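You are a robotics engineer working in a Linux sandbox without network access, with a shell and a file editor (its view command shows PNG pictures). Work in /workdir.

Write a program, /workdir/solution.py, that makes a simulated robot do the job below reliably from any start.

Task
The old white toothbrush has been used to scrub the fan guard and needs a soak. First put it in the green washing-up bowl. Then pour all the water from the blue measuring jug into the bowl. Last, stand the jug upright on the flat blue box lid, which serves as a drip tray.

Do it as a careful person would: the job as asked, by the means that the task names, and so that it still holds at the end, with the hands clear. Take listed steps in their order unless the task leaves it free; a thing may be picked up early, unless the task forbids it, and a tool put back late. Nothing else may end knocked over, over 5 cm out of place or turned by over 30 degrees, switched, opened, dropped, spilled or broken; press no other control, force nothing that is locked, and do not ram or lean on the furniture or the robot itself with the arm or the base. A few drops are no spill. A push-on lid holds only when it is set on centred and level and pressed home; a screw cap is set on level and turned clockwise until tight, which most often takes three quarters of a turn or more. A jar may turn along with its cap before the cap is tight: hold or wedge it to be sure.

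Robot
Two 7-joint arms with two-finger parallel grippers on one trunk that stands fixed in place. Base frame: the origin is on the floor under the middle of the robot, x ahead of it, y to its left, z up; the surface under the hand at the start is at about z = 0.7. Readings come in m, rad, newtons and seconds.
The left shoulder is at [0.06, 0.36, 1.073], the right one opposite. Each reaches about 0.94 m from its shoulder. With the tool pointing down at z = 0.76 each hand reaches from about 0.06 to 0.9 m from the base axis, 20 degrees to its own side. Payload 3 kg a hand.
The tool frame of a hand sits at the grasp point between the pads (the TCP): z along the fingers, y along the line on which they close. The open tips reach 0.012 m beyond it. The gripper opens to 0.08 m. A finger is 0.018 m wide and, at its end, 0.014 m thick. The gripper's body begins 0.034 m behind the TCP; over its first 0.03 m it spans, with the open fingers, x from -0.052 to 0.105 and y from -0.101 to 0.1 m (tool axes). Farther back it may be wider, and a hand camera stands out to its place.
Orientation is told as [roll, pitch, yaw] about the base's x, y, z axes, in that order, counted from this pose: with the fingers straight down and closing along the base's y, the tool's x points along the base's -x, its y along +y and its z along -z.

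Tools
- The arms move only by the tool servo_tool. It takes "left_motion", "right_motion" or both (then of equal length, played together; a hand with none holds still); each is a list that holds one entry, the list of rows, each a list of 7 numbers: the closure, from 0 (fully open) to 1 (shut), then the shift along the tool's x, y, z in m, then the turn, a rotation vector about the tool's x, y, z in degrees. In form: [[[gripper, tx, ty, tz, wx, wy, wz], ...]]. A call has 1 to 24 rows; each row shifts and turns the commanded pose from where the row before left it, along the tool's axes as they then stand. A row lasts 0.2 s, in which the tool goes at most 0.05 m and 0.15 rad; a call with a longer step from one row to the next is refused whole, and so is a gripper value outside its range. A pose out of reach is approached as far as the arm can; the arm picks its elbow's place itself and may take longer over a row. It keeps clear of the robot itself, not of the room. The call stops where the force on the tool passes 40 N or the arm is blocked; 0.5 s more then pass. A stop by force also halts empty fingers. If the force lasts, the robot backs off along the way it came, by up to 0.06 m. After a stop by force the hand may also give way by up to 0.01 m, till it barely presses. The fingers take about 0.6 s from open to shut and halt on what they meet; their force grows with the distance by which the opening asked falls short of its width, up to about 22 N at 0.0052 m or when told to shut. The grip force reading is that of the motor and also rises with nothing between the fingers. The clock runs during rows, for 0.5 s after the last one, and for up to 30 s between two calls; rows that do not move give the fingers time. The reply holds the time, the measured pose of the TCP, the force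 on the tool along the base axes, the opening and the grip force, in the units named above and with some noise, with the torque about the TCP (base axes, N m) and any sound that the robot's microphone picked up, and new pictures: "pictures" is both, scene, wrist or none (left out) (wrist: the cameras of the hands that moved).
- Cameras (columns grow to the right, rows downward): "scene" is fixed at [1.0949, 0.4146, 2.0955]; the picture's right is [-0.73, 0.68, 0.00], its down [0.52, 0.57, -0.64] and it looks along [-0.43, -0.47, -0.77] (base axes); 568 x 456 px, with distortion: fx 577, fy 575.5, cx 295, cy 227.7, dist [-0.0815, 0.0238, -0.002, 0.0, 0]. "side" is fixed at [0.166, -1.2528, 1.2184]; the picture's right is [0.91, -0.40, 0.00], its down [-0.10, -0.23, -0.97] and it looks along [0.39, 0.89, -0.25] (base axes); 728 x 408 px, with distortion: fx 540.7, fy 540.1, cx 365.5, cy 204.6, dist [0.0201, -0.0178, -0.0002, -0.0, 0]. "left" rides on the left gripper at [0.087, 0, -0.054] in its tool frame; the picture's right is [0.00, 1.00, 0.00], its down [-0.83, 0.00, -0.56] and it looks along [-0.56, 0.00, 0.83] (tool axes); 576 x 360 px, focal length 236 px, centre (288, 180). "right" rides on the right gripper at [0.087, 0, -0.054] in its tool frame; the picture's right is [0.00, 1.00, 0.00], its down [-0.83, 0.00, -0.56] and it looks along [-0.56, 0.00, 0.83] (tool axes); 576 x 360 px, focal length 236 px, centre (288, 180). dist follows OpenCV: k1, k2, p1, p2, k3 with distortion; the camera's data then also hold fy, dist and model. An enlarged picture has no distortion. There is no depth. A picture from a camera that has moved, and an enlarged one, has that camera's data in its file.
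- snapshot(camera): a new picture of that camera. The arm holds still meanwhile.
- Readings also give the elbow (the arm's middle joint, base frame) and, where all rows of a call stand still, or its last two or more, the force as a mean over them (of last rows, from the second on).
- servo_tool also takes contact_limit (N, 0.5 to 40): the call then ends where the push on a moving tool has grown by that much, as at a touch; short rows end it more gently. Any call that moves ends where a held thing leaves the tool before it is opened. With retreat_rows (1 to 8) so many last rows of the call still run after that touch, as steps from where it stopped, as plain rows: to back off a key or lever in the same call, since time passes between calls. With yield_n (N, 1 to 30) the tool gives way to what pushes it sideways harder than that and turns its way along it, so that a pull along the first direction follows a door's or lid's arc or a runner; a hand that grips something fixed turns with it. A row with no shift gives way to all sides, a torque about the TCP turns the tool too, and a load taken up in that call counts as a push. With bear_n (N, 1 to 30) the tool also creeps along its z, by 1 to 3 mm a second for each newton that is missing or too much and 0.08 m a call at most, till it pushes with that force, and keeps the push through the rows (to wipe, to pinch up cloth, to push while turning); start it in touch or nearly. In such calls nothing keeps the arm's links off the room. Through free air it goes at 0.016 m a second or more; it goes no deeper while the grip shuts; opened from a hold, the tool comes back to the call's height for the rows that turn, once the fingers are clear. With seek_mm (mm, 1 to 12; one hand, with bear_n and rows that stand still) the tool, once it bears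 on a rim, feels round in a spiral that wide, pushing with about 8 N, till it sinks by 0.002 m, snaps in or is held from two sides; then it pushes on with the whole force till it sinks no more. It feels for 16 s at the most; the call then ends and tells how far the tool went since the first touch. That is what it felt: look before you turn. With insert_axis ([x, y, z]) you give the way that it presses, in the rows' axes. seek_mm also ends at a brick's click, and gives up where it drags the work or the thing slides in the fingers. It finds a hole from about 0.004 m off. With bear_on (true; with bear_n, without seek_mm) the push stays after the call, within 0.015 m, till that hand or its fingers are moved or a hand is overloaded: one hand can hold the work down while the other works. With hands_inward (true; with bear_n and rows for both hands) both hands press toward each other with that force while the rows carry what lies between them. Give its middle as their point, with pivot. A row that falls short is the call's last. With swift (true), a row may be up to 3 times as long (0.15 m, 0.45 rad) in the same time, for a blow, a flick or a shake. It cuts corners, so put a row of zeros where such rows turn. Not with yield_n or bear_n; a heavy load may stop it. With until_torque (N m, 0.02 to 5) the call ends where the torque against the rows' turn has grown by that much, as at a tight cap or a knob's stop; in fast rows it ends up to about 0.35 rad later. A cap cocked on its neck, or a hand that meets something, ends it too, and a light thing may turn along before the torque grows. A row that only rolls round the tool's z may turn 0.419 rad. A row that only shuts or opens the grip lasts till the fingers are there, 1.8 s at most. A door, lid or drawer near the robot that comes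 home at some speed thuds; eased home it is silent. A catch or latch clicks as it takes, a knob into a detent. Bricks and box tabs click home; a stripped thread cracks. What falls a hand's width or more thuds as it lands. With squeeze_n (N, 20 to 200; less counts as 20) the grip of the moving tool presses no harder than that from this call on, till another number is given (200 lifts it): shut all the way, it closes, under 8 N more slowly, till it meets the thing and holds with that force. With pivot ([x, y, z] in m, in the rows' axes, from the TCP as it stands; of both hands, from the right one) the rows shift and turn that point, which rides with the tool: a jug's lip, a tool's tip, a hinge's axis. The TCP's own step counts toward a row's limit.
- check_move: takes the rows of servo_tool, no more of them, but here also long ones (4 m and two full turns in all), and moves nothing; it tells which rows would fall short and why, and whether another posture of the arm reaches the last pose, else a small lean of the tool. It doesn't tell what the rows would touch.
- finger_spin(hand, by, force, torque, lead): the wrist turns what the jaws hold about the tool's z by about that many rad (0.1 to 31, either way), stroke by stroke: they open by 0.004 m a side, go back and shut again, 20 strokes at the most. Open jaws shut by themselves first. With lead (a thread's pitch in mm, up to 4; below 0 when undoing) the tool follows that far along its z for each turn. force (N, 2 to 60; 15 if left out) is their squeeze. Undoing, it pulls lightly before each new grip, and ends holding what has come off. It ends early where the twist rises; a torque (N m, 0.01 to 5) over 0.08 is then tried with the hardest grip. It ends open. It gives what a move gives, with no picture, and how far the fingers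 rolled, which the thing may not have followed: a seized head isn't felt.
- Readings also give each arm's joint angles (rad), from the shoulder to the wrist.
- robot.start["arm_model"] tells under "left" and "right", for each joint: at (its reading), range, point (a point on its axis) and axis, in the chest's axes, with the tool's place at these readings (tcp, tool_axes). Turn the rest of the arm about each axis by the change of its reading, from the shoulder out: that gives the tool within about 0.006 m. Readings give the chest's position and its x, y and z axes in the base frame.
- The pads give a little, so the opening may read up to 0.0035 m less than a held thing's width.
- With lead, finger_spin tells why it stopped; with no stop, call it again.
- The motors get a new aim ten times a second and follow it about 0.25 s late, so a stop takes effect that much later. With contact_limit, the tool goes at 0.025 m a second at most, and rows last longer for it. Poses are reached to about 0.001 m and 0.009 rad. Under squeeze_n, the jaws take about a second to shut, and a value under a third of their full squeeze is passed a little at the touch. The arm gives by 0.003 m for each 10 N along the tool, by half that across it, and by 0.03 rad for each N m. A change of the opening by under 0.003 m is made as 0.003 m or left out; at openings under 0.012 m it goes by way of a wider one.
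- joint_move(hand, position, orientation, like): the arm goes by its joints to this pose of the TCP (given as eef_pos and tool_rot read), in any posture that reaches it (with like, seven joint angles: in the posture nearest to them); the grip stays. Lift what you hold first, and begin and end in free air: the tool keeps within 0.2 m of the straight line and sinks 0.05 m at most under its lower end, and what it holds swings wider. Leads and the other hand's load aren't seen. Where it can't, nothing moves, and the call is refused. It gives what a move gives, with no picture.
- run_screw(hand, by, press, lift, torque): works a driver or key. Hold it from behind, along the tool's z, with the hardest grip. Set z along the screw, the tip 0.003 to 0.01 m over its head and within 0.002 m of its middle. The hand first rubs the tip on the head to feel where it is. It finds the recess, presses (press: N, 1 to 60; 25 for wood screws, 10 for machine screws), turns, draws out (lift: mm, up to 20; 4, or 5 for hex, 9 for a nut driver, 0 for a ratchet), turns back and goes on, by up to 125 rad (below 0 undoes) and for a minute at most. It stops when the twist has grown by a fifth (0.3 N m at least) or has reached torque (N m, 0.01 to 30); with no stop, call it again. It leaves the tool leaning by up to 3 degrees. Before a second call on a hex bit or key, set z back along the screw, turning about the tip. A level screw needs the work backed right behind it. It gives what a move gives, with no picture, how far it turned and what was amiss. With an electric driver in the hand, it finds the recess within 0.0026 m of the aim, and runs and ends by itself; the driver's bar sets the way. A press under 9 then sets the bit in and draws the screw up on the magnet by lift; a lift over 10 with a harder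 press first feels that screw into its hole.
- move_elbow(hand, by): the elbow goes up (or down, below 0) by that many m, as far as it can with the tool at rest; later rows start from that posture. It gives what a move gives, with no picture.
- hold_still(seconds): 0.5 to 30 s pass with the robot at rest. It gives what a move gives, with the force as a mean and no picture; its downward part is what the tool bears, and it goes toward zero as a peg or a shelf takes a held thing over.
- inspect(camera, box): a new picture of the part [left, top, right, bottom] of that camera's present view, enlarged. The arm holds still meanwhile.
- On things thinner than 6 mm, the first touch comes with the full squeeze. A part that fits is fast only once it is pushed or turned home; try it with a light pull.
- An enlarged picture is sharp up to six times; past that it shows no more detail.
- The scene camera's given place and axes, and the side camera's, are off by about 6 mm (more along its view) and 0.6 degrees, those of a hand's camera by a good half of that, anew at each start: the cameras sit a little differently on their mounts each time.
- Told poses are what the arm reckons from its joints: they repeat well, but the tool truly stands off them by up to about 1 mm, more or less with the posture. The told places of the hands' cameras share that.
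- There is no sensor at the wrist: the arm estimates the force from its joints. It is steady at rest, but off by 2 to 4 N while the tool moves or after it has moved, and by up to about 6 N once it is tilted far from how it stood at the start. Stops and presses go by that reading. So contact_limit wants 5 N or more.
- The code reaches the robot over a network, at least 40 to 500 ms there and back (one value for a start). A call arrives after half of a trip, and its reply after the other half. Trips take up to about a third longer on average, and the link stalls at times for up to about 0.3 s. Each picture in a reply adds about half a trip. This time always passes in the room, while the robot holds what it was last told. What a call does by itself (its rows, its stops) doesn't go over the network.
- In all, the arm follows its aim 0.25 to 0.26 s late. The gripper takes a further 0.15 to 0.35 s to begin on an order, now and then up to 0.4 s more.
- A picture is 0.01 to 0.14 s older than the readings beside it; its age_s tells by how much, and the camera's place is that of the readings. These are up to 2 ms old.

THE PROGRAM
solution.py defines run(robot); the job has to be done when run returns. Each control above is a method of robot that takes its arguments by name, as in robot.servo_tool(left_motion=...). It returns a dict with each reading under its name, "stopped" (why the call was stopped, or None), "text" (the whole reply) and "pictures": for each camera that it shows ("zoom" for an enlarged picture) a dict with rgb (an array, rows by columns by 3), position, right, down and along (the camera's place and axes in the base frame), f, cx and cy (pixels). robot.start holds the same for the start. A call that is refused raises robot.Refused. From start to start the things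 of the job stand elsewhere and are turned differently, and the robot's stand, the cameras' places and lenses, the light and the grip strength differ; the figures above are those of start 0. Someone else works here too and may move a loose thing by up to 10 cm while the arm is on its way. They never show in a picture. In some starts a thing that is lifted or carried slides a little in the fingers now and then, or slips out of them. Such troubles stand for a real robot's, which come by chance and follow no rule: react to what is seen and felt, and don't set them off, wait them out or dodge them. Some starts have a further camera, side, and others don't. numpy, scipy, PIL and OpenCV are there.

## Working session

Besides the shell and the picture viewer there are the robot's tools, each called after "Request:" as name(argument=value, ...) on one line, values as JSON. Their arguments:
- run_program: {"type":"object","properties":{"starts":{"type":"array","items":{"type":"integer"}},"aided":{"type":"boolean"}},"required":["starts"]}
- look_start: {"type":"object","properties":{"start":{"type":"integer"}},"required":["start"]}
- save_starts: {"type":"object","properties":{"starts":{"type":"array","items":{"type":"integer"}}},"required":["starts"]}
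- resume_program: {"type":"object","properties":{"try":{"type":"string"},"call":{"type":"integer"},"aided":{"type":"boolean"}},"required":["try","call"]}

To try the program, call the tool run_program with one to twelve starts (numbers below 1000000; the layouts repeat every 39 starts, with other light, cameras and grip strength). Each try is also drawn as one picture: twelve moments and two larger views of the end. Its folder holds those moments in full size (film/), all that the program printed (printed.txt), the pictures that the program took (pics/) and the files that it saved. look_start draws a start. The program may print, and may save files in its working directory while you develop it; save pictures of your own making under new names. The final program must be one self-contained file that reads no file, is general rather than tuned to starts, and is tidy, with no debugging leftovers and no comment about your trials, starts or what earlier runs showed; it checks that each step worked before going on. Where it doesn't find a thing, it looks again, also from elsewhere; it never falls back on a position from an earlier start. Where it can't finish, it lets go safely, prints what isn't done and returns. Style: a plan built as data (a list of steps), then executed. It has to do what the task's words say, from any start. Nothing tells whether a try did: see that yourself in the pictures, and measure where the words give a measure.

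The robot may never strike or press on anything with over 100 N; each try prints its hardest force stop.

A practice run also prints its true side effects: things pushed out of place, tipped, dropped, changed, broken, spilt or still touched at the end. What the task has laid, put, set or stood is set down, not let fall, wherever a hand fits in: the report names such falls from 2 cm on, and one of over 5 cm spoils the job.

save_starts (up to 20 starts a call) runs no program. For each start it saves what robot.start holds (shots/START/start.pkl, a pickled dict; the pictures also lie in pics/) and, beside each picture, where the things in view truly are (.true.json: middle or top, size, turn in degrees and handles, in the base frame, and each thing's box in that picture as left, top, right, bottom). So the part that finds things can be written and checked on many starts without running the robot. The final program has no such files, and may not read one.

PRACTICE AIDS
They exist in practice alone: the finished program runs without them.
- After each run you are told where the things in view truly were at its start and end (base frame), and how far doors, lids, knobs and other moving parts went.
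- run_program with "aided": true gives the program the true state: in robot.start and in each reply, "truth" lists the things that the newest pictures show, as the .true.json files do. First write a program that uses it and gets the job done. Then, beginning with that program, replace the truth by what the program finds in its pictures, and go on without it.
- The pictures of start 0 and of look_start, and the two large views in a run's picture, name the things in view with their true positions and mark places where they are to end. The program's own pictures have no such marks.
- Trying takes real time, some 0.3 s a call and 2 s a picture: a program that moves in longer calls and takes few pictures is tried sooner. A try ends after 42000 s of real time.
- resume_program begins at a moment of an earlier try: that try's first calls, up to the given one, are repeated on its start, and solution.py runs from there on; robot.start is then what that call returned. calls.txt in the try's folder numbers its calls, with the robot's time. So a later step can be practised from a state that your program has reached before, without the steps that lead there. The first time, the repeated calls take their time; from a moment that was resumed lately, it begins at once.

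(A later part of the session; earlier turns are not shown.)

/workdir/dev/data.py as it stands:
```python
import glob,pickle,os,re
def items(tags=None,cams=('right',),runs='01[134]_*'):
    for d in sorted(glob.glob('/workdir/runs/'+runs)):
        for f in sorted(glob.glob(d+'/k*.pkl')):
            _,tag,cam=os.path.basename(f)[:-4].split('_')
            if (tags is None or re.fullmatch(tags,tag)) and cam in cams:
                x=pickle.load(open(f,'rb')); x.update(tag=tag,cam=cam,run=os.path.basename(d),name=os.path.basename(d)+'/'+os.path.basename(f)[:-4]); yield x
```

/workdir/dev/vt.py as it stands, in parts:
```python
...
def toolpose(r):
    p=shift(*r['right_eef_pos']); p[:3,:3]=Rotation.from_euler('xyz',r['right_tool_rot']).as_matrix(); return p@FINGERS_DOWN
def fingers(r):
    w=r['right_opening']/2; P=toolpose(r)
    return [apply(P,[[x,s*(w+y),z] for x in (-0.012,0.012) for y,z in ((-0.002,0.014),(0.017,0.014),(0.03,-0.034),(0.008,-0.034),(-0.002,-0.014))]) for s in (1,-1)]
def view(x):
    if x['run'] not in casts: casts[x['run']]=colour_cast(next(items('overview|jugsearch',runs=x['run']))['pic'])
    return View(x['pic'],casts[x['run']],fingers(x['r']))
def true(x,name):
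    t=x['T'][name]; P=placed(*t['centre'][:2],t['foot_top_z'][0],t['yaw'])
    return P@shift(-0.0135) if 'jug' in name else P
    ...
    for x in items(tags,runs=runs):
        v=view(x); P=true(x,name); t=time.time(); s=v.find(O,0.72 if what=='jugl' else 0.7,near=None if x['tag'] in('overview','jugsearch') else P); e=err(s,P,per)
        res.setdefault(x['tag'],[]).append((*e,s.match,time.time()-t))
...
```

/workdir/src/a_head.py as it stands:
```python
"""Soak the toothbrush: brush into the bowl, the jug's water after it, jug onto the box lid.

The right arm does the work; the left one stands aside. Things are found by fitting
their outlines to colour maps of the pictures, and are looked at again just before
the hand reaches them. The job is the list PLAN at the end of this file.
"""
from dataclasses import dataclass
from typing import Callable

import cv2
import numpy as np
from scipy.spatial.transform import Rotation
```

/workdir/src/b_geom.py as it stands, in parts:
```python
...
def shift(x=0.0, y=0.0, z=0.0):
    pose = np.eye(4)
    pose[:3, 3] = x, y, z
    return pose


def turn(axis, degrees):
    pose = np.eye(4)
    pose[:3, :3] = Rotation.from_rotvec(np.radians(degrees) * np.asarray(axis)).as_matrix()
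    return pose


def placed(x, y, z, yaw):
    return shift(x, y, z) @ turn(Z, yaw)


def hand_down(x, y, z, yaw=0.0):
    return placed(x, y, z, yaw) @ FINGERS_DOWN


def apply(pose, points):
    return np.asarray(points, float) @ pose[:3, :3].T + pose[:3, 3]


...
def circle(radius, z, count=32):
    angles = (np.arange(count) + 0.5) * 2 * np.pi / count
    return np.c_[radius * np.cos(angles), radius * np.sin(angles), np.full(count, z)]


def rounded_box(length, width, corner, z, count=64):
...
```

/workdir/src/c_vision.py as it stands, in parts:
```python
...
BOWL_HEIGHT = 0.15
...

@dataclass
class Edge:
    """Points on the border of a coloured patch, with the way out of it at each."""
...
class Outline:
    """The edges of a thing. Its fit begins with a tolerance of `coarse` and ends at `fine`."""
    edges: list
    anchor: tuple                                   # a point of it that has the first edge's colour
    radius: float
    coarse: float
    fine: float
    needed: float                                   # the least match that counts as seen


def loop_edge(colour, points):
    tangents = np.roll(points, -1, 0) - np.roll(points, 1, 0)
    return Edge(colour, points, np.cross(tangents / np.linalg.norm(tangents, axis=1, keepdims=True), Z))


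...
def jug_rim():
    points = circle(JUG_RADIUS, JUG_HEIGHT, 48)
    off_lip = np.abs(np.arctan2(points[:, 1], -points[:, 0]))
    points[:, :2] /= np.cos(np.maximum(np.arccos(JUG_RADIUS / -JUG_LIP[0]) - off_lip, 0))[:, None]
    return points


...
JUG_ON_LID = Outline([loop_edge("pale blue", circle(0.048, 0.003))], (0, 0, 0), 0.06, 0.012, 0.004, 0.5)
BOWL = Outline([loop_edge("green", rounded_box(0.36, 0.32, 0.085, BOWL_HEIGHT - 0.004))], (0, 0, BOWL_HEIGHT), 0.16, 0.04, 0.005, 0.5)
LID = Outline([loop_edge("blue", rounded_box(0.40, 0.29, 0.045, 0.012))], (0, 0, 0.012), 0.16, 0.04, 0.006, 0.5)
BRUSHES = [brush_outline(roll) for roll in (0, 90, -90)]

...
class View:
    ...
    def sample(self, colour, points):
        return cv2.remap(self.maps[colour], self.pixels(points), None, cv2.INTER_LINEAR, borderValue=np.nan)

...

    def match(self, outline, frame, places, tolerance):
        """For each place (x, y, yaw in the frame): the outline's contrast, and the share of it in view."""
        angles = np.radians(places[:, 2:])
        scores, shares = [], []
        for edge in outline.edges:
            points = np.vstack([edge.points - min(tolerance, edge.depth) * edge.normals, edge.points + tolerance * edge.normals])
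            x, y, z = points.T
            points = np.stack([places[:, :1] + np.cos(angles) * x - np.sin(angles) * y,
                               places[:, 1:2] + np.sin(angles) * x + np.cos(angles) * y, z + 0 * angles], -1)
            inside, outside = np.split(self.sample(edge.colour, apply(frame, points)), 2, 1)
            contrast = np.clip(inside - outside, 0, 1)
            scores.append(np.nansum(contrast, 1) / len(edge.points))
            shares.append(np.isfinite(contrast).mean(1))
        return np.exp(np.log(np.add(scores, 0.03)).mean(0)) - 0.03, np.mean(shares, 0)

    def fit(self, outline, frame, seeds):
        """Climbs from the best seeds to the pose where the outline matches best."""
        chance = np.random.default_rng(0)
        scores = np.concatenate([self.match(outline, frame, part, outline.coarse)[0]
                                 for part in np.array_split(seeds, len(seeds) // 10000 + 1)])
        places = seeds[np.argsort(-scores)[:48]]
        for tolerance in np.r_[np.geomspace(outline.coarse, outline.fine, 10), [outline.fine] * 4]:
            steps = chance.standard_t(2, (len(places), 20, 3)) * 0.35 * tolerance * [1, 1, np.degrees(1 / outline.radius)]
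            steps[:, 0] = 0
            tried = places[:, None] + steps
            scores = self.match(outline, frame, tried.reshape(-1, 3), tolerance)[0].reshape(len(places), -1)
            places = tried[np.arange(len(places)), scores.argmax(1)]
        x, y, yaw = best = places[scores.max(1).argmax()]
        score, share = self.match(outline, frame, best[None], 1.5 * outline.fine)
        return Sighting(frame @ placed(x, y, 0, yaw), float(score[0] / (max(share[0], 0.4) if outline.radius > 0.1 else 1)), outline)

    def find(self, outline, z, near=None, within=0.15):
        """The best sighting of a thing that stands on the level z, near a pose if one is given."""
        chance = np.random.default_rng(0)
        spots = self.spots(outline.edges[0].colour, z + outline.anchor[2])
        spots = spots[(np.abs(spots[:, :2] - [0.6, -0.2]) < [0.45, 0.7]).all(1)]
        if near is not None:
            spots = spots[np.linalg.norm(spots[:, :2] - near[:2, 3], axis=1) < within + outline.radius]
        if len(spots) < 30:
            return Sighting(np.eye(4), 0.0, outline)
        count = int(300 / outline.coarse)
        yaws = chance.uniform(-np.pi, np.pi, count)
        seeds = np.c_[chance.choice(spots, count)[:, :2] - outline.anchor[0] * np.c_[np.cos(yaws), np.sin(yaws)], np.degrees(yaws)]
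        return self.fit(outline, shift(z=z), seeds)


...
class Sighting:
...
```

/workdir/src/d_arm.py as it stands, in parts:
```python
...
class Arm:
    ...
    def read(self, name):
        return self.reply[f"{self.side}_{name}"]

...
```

View /workdir/dev/m1.png

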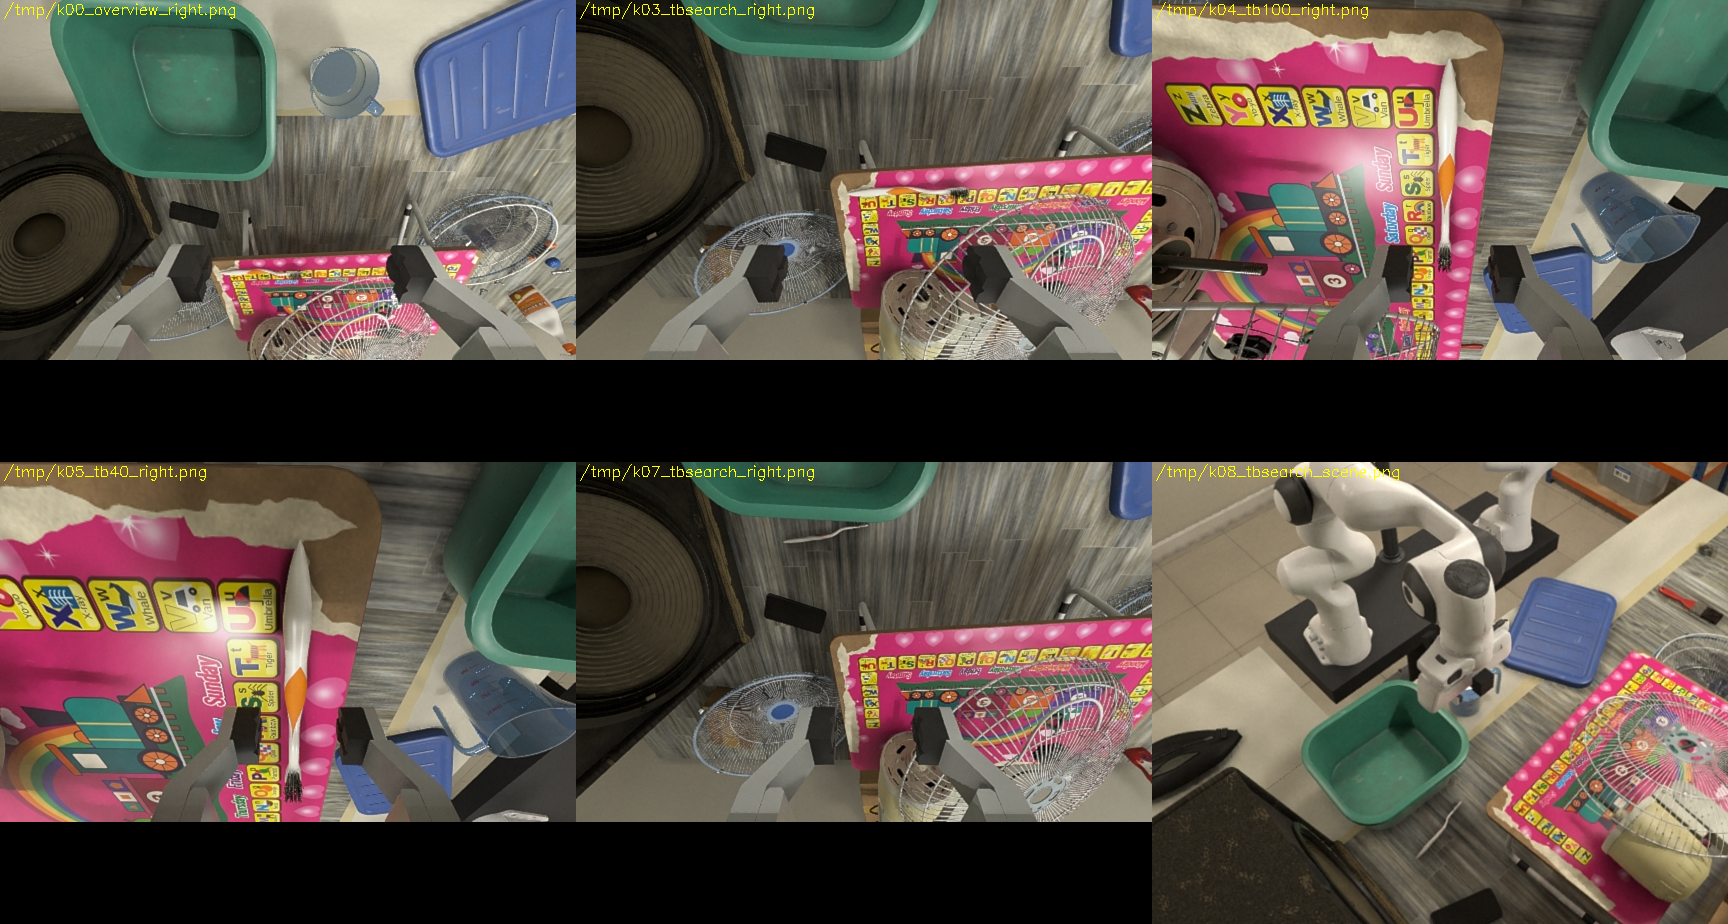

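```bash
cd /workdir; cp -r src src_old; python - <<'EOF'
s=open('src/c_vision.py').read()
s=s.replace('''    coarse: float
    fine: float
    needed: float                                   # the least match that counts as seen
''','''    coarse: float
    fine: float
    needed: float                                   # the least match that counts as seen
    in_view: float = 1.0                            # the share of it that is enough to judge by
''')
s=s.replace('''BOWL = Outline([loop_edge("green", rounded_box(0.36, 0.32, 0.085, BOWL_HEIGHT - 0.004))], (0, 0, BOWL_HEIGHT), 0.16, 0.04, 0.005, 0.5)
LID = Outline([loop_edge("blue", rounded_box(0.40, 0.29, 0.045, 0.012))], (0, 0, 0.012), 0.16, 0.04, 0.006, 0.5)
''','''BOWL = Outline([loop_edge("green", rounded_box(0.36, 0.32, 0.085, BOWL_HEIGHT - 0.004))], (0, 0, BOWL_HEIGHT), 0.16, 0.04, 0.005, 0.5, 0.4)
LID = Outline([loop_edge("blue", rounded_box(0.40, 0.29, 0.045, 0.012))], (0, 0, 0.012), 0.16, 0.04, 0.006, 0.5, 0.4)
TABLE = Outline([loop_edge("pink", rounded_box(0.56, 0.39, 0.03, 0))], (0, 0.17, 0), 0.25, 0.03, 0.005, 0.3, 0.4)
''')
s=s.replace('''float(score[0] / (max(share[0], 0.4) if outline.radius > 0.1 else 1))''','''float(score[0] / max(share[0], outline.in_view))''')
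old=s[s.index('    def find('):s.index('@dataclass\nclass Sighting')]
new='''    def find(self, outline, z, area):
        """The best sighting of a thing that stands on the level z, among the points that pass the test `area`."""
        chance = np.random.default_rng(0)
        spots = self.spots(outline.edges[0].colour, z + outline.anchor[2])
        spots = spots[area(spots)]
        if len(spots) < 30:
            return Sighting(np.eye(4), 0.0, outline)
        count = int(300 / outline.coarse)
        yaws = chance.uniform(-np.pi, np.pi, count)
        offsets = complex(*outline.anchor[:2]) * np.exp(1j * yaws)
        seeds = np.c_[chance.choice(spots, count)[:, :2] - np.c_[offsets.real, offsets.imag], np.degrees(yaws)]
        return self.fit(outline, shift(z=z), seeds)


'''
s=s.replace(old,new)
open('src/c_vision.py','w').write(s)
s=open('dev/vt.py').read()
s=s.replace("def view(x):","""def work(p): return (np.abs(p[:,:2]-[0.6,-0.2])<[0.45,0.7]).all(1)
def near(P,r): return lambda p: np.linalg.norm(p[:,:2]-P[:2,3],axis=1)<r
def held(x):
    if not 0.001<x['r']['right_opening']<0.008: return []
    m=re.findall(r'jug grasp (\\S+) (\\S+)',open('/workdir/runs/'+x['run']+'/printed.txt').read())
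    phi,s=map(float,m[-1]); H=turn(Z,phi)@shift(0.0565,0,0.12)@turn(Y,3.7)@hand_down(0,0,0,s)
    J=toolpose(x['r'])@np.linalg.inv(H)
    body=np.vstack([circle(0.06,-0.015),jug_rim()*[1.08,1.08,1]+[0,0,0.004]])
    handle=np.array([[a,b,c] for a in (0.05,0.102) for b in (-0.016,0.016) for c in (0.02,0.14)])
    return [apply(J,body),apply(J,handle)]
def view(x):""")
s=s.replace("fingers(x['r']))","fingers(x['r'])+held(x))")
s=s.replace("t=x['T'][name]; P=","""if name=='table':
        t=next(items('overview',runs=x['run']))['T']['old toothbrush']; return placed(*t['centre'][:2],0.95,t['yaw'])@shift(-0.19,0.163)
    t=x['T'][name]; P=""")
s=s.replace("'jugl':","'table':(TABLE,'table',180),'jugl':")
s=s.replace("s=v.find(O,0.72 if what=='jugl' else 0.7,near=None if x['tag'] in('overview','jugsearch') else P)","s=v.find(O,{'jugl':0.72,'table':0.95}.get(what,0.7),work if x['tag'] in('overview','jugsearch','tbsearch') else near(P,0.15+O.radius))")
open('dev/vt.py','w').write(s)
EOF
python dev/vt.py table 'overview|tbsearch' 2>&1 | tail -30; cp dev/m1.png dev/m2.png; python dev/vt.py bowl 'overview|bowl112|bowl93|inbowl|overbowl' 2>&1 | tail -30
```

```text
013_start20/k00_overview_right [-40.1  -0.1  -0.9] 0.44
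014_start11/k00_overview_right [-49.7  -7.9  -0.1] 0.45
014_start12/k00_overview_right [87.9 78.4 88.7] 0.46
014_start15/k00_overview_right [-43.7  -5.1   0.3] 0.42
014_start16/k00_overview_right [31.5 74.7 89.4] 0.42
014_start22/k00_overview_right [-42.4  -0.4  -0.3] 0.45
014_start5/k03_tbsearch_right [90.3 79.4 89.4] 0.3
overview 12 med [ 0.1 -2.7 -0.2] rms [37.2 31.5 36.3] max [87.9 78.4 89.4] match [0.42 0.42 0.44 0.48 0.53] t 0.19
tbsearch 15 med [ 4.3 -0.4 -0.4] rms [23.9 20.6 23.1] max [90.3 79.4 89.4] match [0.3  0.43 0.43 0.49 0.57] t 0.18
013_start20/k16_overbowl_right [ 20.4 -15.5  85.8] 0.53
014_start11/k09_inbowl_right [13.9  9.3  0.1] 0.57
014_start11/k14_overbowl_right [ -4.4 -21.1 -87.1] 0.31
014_start13/k14_overbowl_right [52.3  2.1 -2.6] 0.41
014_start15/k22_overbowl_right [-16.   -8.   -8.5] 0.33
014_start4/k14_overbowl_right [ -7.4 -45.4  -7.1] 0.51
overview 12 med [-3.6  1.2 -0.3] rms [6.1 5.4 0.9] max [10.5 12.8  1.6] match [0.68 0.8  0.8  0.9  1.  ] t 0.18
bowl112 11 med [-0.4  1.6  0.4] rms [3.5 2.7 1. ] max [5.9 4.5 1.9] match [0.75 0.84 0.86 0.88 0.9 ] t 0.18
bowl93 11 med [ 5.4 -0.1  0. ] rms [7.3 4.7 1.6] max [13.7 12.5  2.4] match [0.49 0.72 0.76 0.81 0.83] t 0.19
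inbowl 11 med [0.7 1.4 0.1] rms [6.2 4.3 1.4] max [13.9  9.3  2.9] match [0.57 0.68 0.8  0.86 0.89] t 0.19
overbowl 11 med [-0.2 -4.7 -1.4] rms [17.9 16.7 37.1] max [52.3 45.4 87.1] match [0.31 0.33 0.41 0.43 0.65] t 0.19
```

View /workdir/dev/m1.png

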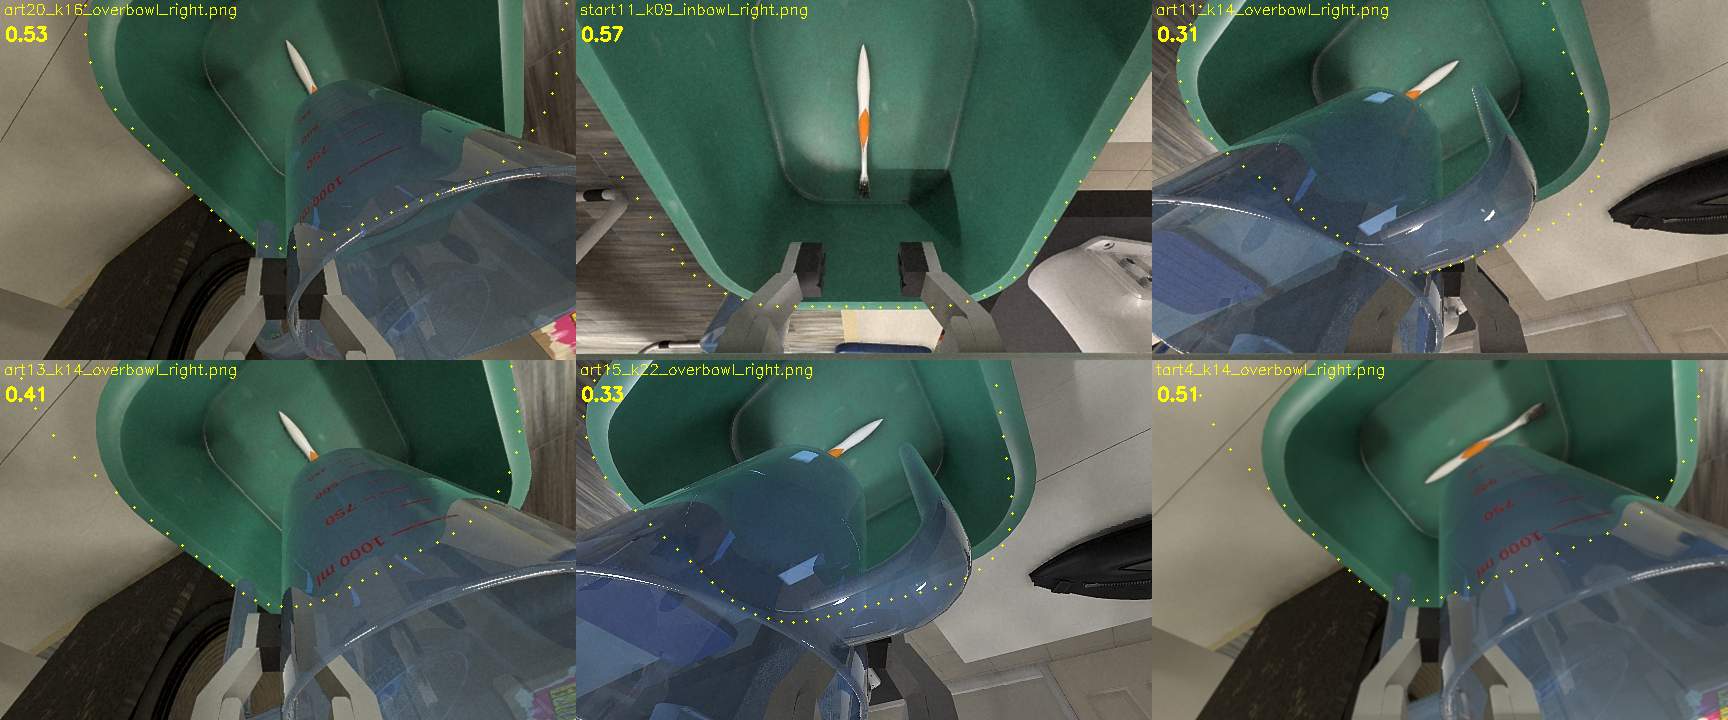

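View /workdir/dev/m2.png

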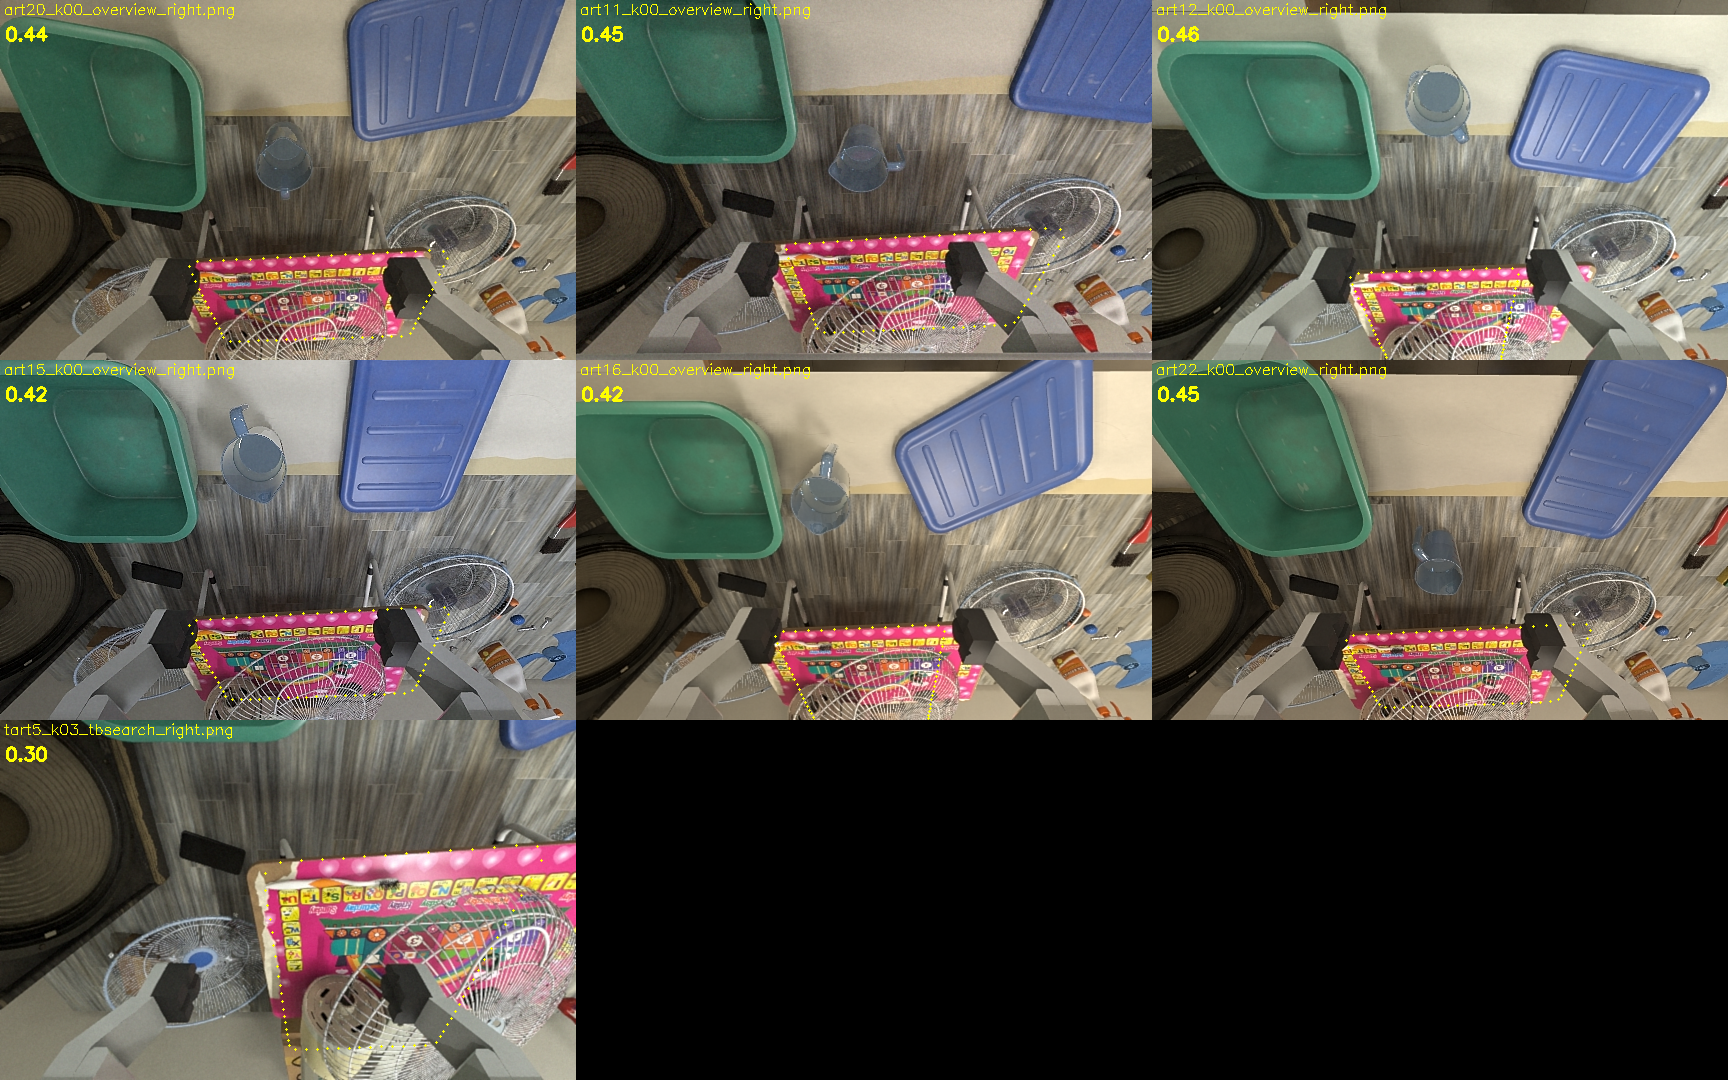

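```bash
cd /workdir; python - <<'EOF'
s=open('src/c_vision.py').read()
s=s.replace('''    in_view: float = 1.0                            # the share of it that is enough to judge by
''','''    unseen: float = 0.0                             # what a part that is out of view counts for
''')
s=s.replace("0.005, 0.5, 0.4)","0.005, 0.6, 0.5)").replace("0.006, 0.5, 0.4)","0.006, 0.6, 0.5)")
s=s.replace("rounded_box(0.56, 0.39, 0.03, 0))], (0, 0.17, 0), 0.25, 0.03, 0.005, 0.3, 0.4)","rounded_box(0.52, 0.39, 0.03, 0))], (0, 0, 0), 0.25, 0.04, 0.008, 0.3, 0.15)")
old=s[s.index('    def match('):s.index('    def fit(')]
new='''    def match(self, outline, frame, places, tolerance):
        """For each place (x, y, yaw in the frame): the contrast along the outline, from 0 to 1."""
        angles = np.radians(places[:, 2:])
        scores = []
        for edge in outline.edges:
            points = np.vstack([edge.points - min(tolerance, edge.depth) * edge.normals, edge.points + tolerance * edge.normals])
            x, y, z = points.T
            points = np.stack([places[:, :1] + np.cos(angles) * x - np.sin(angles) * y,
                               places[:, 1:2] + np.sin(angles) * x + np.cos(angles) * y, z + 0 * angles], -1)
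            inside, outside = np.split(self.sample(edge.colour, apply(frame, points)), 2, 1)
            scores.append(np.nan_to_num(np.clip(inside - outside, 0, 1), nan=outline.unseen).mean(1))
        return np.exp(np.log(np.add(scores, 0.03)).mean(0)) - 0.03

'''
s=s.replace(old,new)
s=s.replace("outline.coarse)[0]","outline.coarse)").replace("tolerance)[0].reshape","tolerance).reshape")
s=s.replace("score, share = self.match","score = self.match").replace("float(score[0] / max(share[0], outline.in_view))","float(score[0])")
s=s.replace('''        seeds = np.c_[chance.choice(spots, count)[:, :2] - np.c_[offsets.real, offsets.imag], np.degrees(yaws)]
''','''        anchors = chance.normal(chance.choice(spots, count)[:, :2], outline.scatter)
        seeds = np.c_[anchors - np.c_[offsets.real, offsets.imag], np.degrees(yaws)]
''').replace("outline.scatter","0.5 * outline.unseen * outline.radius")
open('src/c_vision.py','w').write(s)
EOF
python dev/vt.py table 'overview|tbsearch' 2>&1 | tail -30; cp dev/m1.png dev/m2.png; python dev/vt.py bowl 'overview|bowl112|bowl93|inbowl|overbowl' 2>&1 | tail -30;  python dev/vt.py lid 'overview|lid19|lid4|done' 2>&1 | tail
```

```text
013_start2/k00_overview_right [-20.1  -4.2  -0.5] 0.42
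013_start2/k03_tbsearch_right [-22.8  -4.1  -1.4] 0.34
013_start20/k00_overview_right [-25.4  -3.7   0.3] 0.31
013_start20/k03_tbsearch_right [-18.8  -4.   -1.4] 0.46
014_start11/k00_overview_right [-25.9 -12.7  -0.8] 0.41
014_start11/k03_tbsearch_right [22.7 -7.3 -0.6] 0.32
014_start12/k00_overview_right [19.4 -8.7 -1.5] 0.31
014_start12/k03_tbsearch_right [26.5 -3.2 -1.2] 0.38
014_start13/k00_overview_right [95.8 64.7 88. ] 0.35
014_start13/k03_tbsearch_right [-16.3  -1.8  -0.4] 0.37
014_start15/k00_overview_right [-26.6  -8.3  -0.4] 0.35
014_start16/k00_overview_right [31.4 51.4 88.5] 0.33
014_start16/k03_tbsearch_right [-20.1  -7.7  -1.2] 0.46
014_start16/k07_tbsearch_right [-17.7  -5.5  -0.7] 0.39
014_start21/k00_overview_right [-31.3  -5.8  -0.3] 0.36
014_start21/k03_tbsearch_right [-18.9  -2.3  -0.6] 0.37
014_start22/k00_overview_right [-23.7  -3.2  -1. ] 0.32
014_start4/k00_overview_right [-24.2  -7.4  -0.7] 0.42
014_start4/k03_tbsearch_right [25.5 -2.6 -1.9] 0.31
014_start5/k00_overview_right [-23.8  -9.7  -0.9] 0.43
014_start5/k03_tbsearch_right [21.5 -9.2 -1. ] 0.29
014_start8/k00_overview_right [-26.8  -5.3  -1.4] 0.37
014_start8/k03_tbsearch_right [19.9 -4.8 -1.4] 0.33
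014_start8/k07_tbsearch_right [86.9 62.3 89.6] 0.31
overview 12 med [-24.   -5.5  -0.6] rms [36.9 24.8 36. ] max [95.8 64.7 88.5] match [0.31 0.31 0.32 0.36 0.43] t 0.20
tbsearch 15 med [-13.3  -4.1  -1. ] rms [29.5 16.8 23.2] max [86.9 62.3 89.6] match [0.29 0.31 0.31 0.37 0.51] t 0.19
014_start11/k08_bowl93_right [16.2  8.1 -1. ] 0.51
014_start11/k09_inbowl_right [ -6.   27.9 -88.6] 0.55
014_start11/k14_overbowl_right [-10.9 -21.6 -12. ] 0.52
014_start13/k14_overbowl_right [85.6  1.8 -2.9] 0.54
014_start16/k19_overbowl_right [-11.5 -24.1 -15.4] 0.56
overview 12 med [-1.3  1.4 -0.1] rms [5.8 5.4 1. ] max [10.6 13.3  2.3] match [0.66 0.71 0.73 0.8  0.97] t 0.19
bowl112 11 med [0.1 1.4 0.4] rms [3.3 2.7 0.8] max [5.7 4.8 1.5] match [0.67 0.73 0.74 0.76 0.77] t 0.19
bowl93 11 med [ 4.  -0.1  0.1] rms [8.6 4.1 1.5] max [16.2  8.1  2.5] match [0.51 0.59 0.61 0.63 0.64] t 0.20
inbowl 11 med [-0.6  1.5  0.5] rms [ 4.8  9.2 26.7] max [ 7.9 27.9 88.6] match [0.55 0.58 0.63 0.65 0.66] t 0.19
overbowl 11 med [-0.2  1.8 -0.8] rms [26.4 10.5  6. ] max [85.6 24.1 15.4] match [0.52 0.54 0.56 0.57 0.63] t 0.18
014_start11/k17_lid19_right [-113.     1.1   -1.5] 0.56
014_start11/k19_lid4_right [22.8 -2.7 -0.8] 0.57
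014_start16/k22_lid19_right [-118.1    2.3   -0.9] 0.57
014_start16/k24_lid4_right [-102.5   -4.     3.1] 0.56
014_start5/k17_lid19_right [92.7  1.4  2.9] 0.58
014_start5/k19_lid4_right [88.2  1.   3.2] 0.57
overview 12 med [-1.3  1.8 -0.2] rms [5.4 3.9 0.5] max [10.6  7.2  0.9] match [0.71 0.74 0.77 0.84 0.99] t 0.17
lid19 11 med [-1.1  2.3 -0.9] rms [56.7  5.2  2.3] max [118.1  11.3   4.7] match [0.55 0.56 0.57 0.61 0.7 ] t 0.18
lid4 11 med [4.5 4.2 0.7] rms [46.6 17.4 26.9] max [102.5  54.8  88.6] match [0.52 0.56 0.57 0.59 0.66] t 0.19
done 11 med [-0.3 -0.6 -0.2] rms [3.2 6.  0.5] max [ 5.8 10.   0.9] match [0.77 0.77 0.81 0.81 0.86] t 0.17
```

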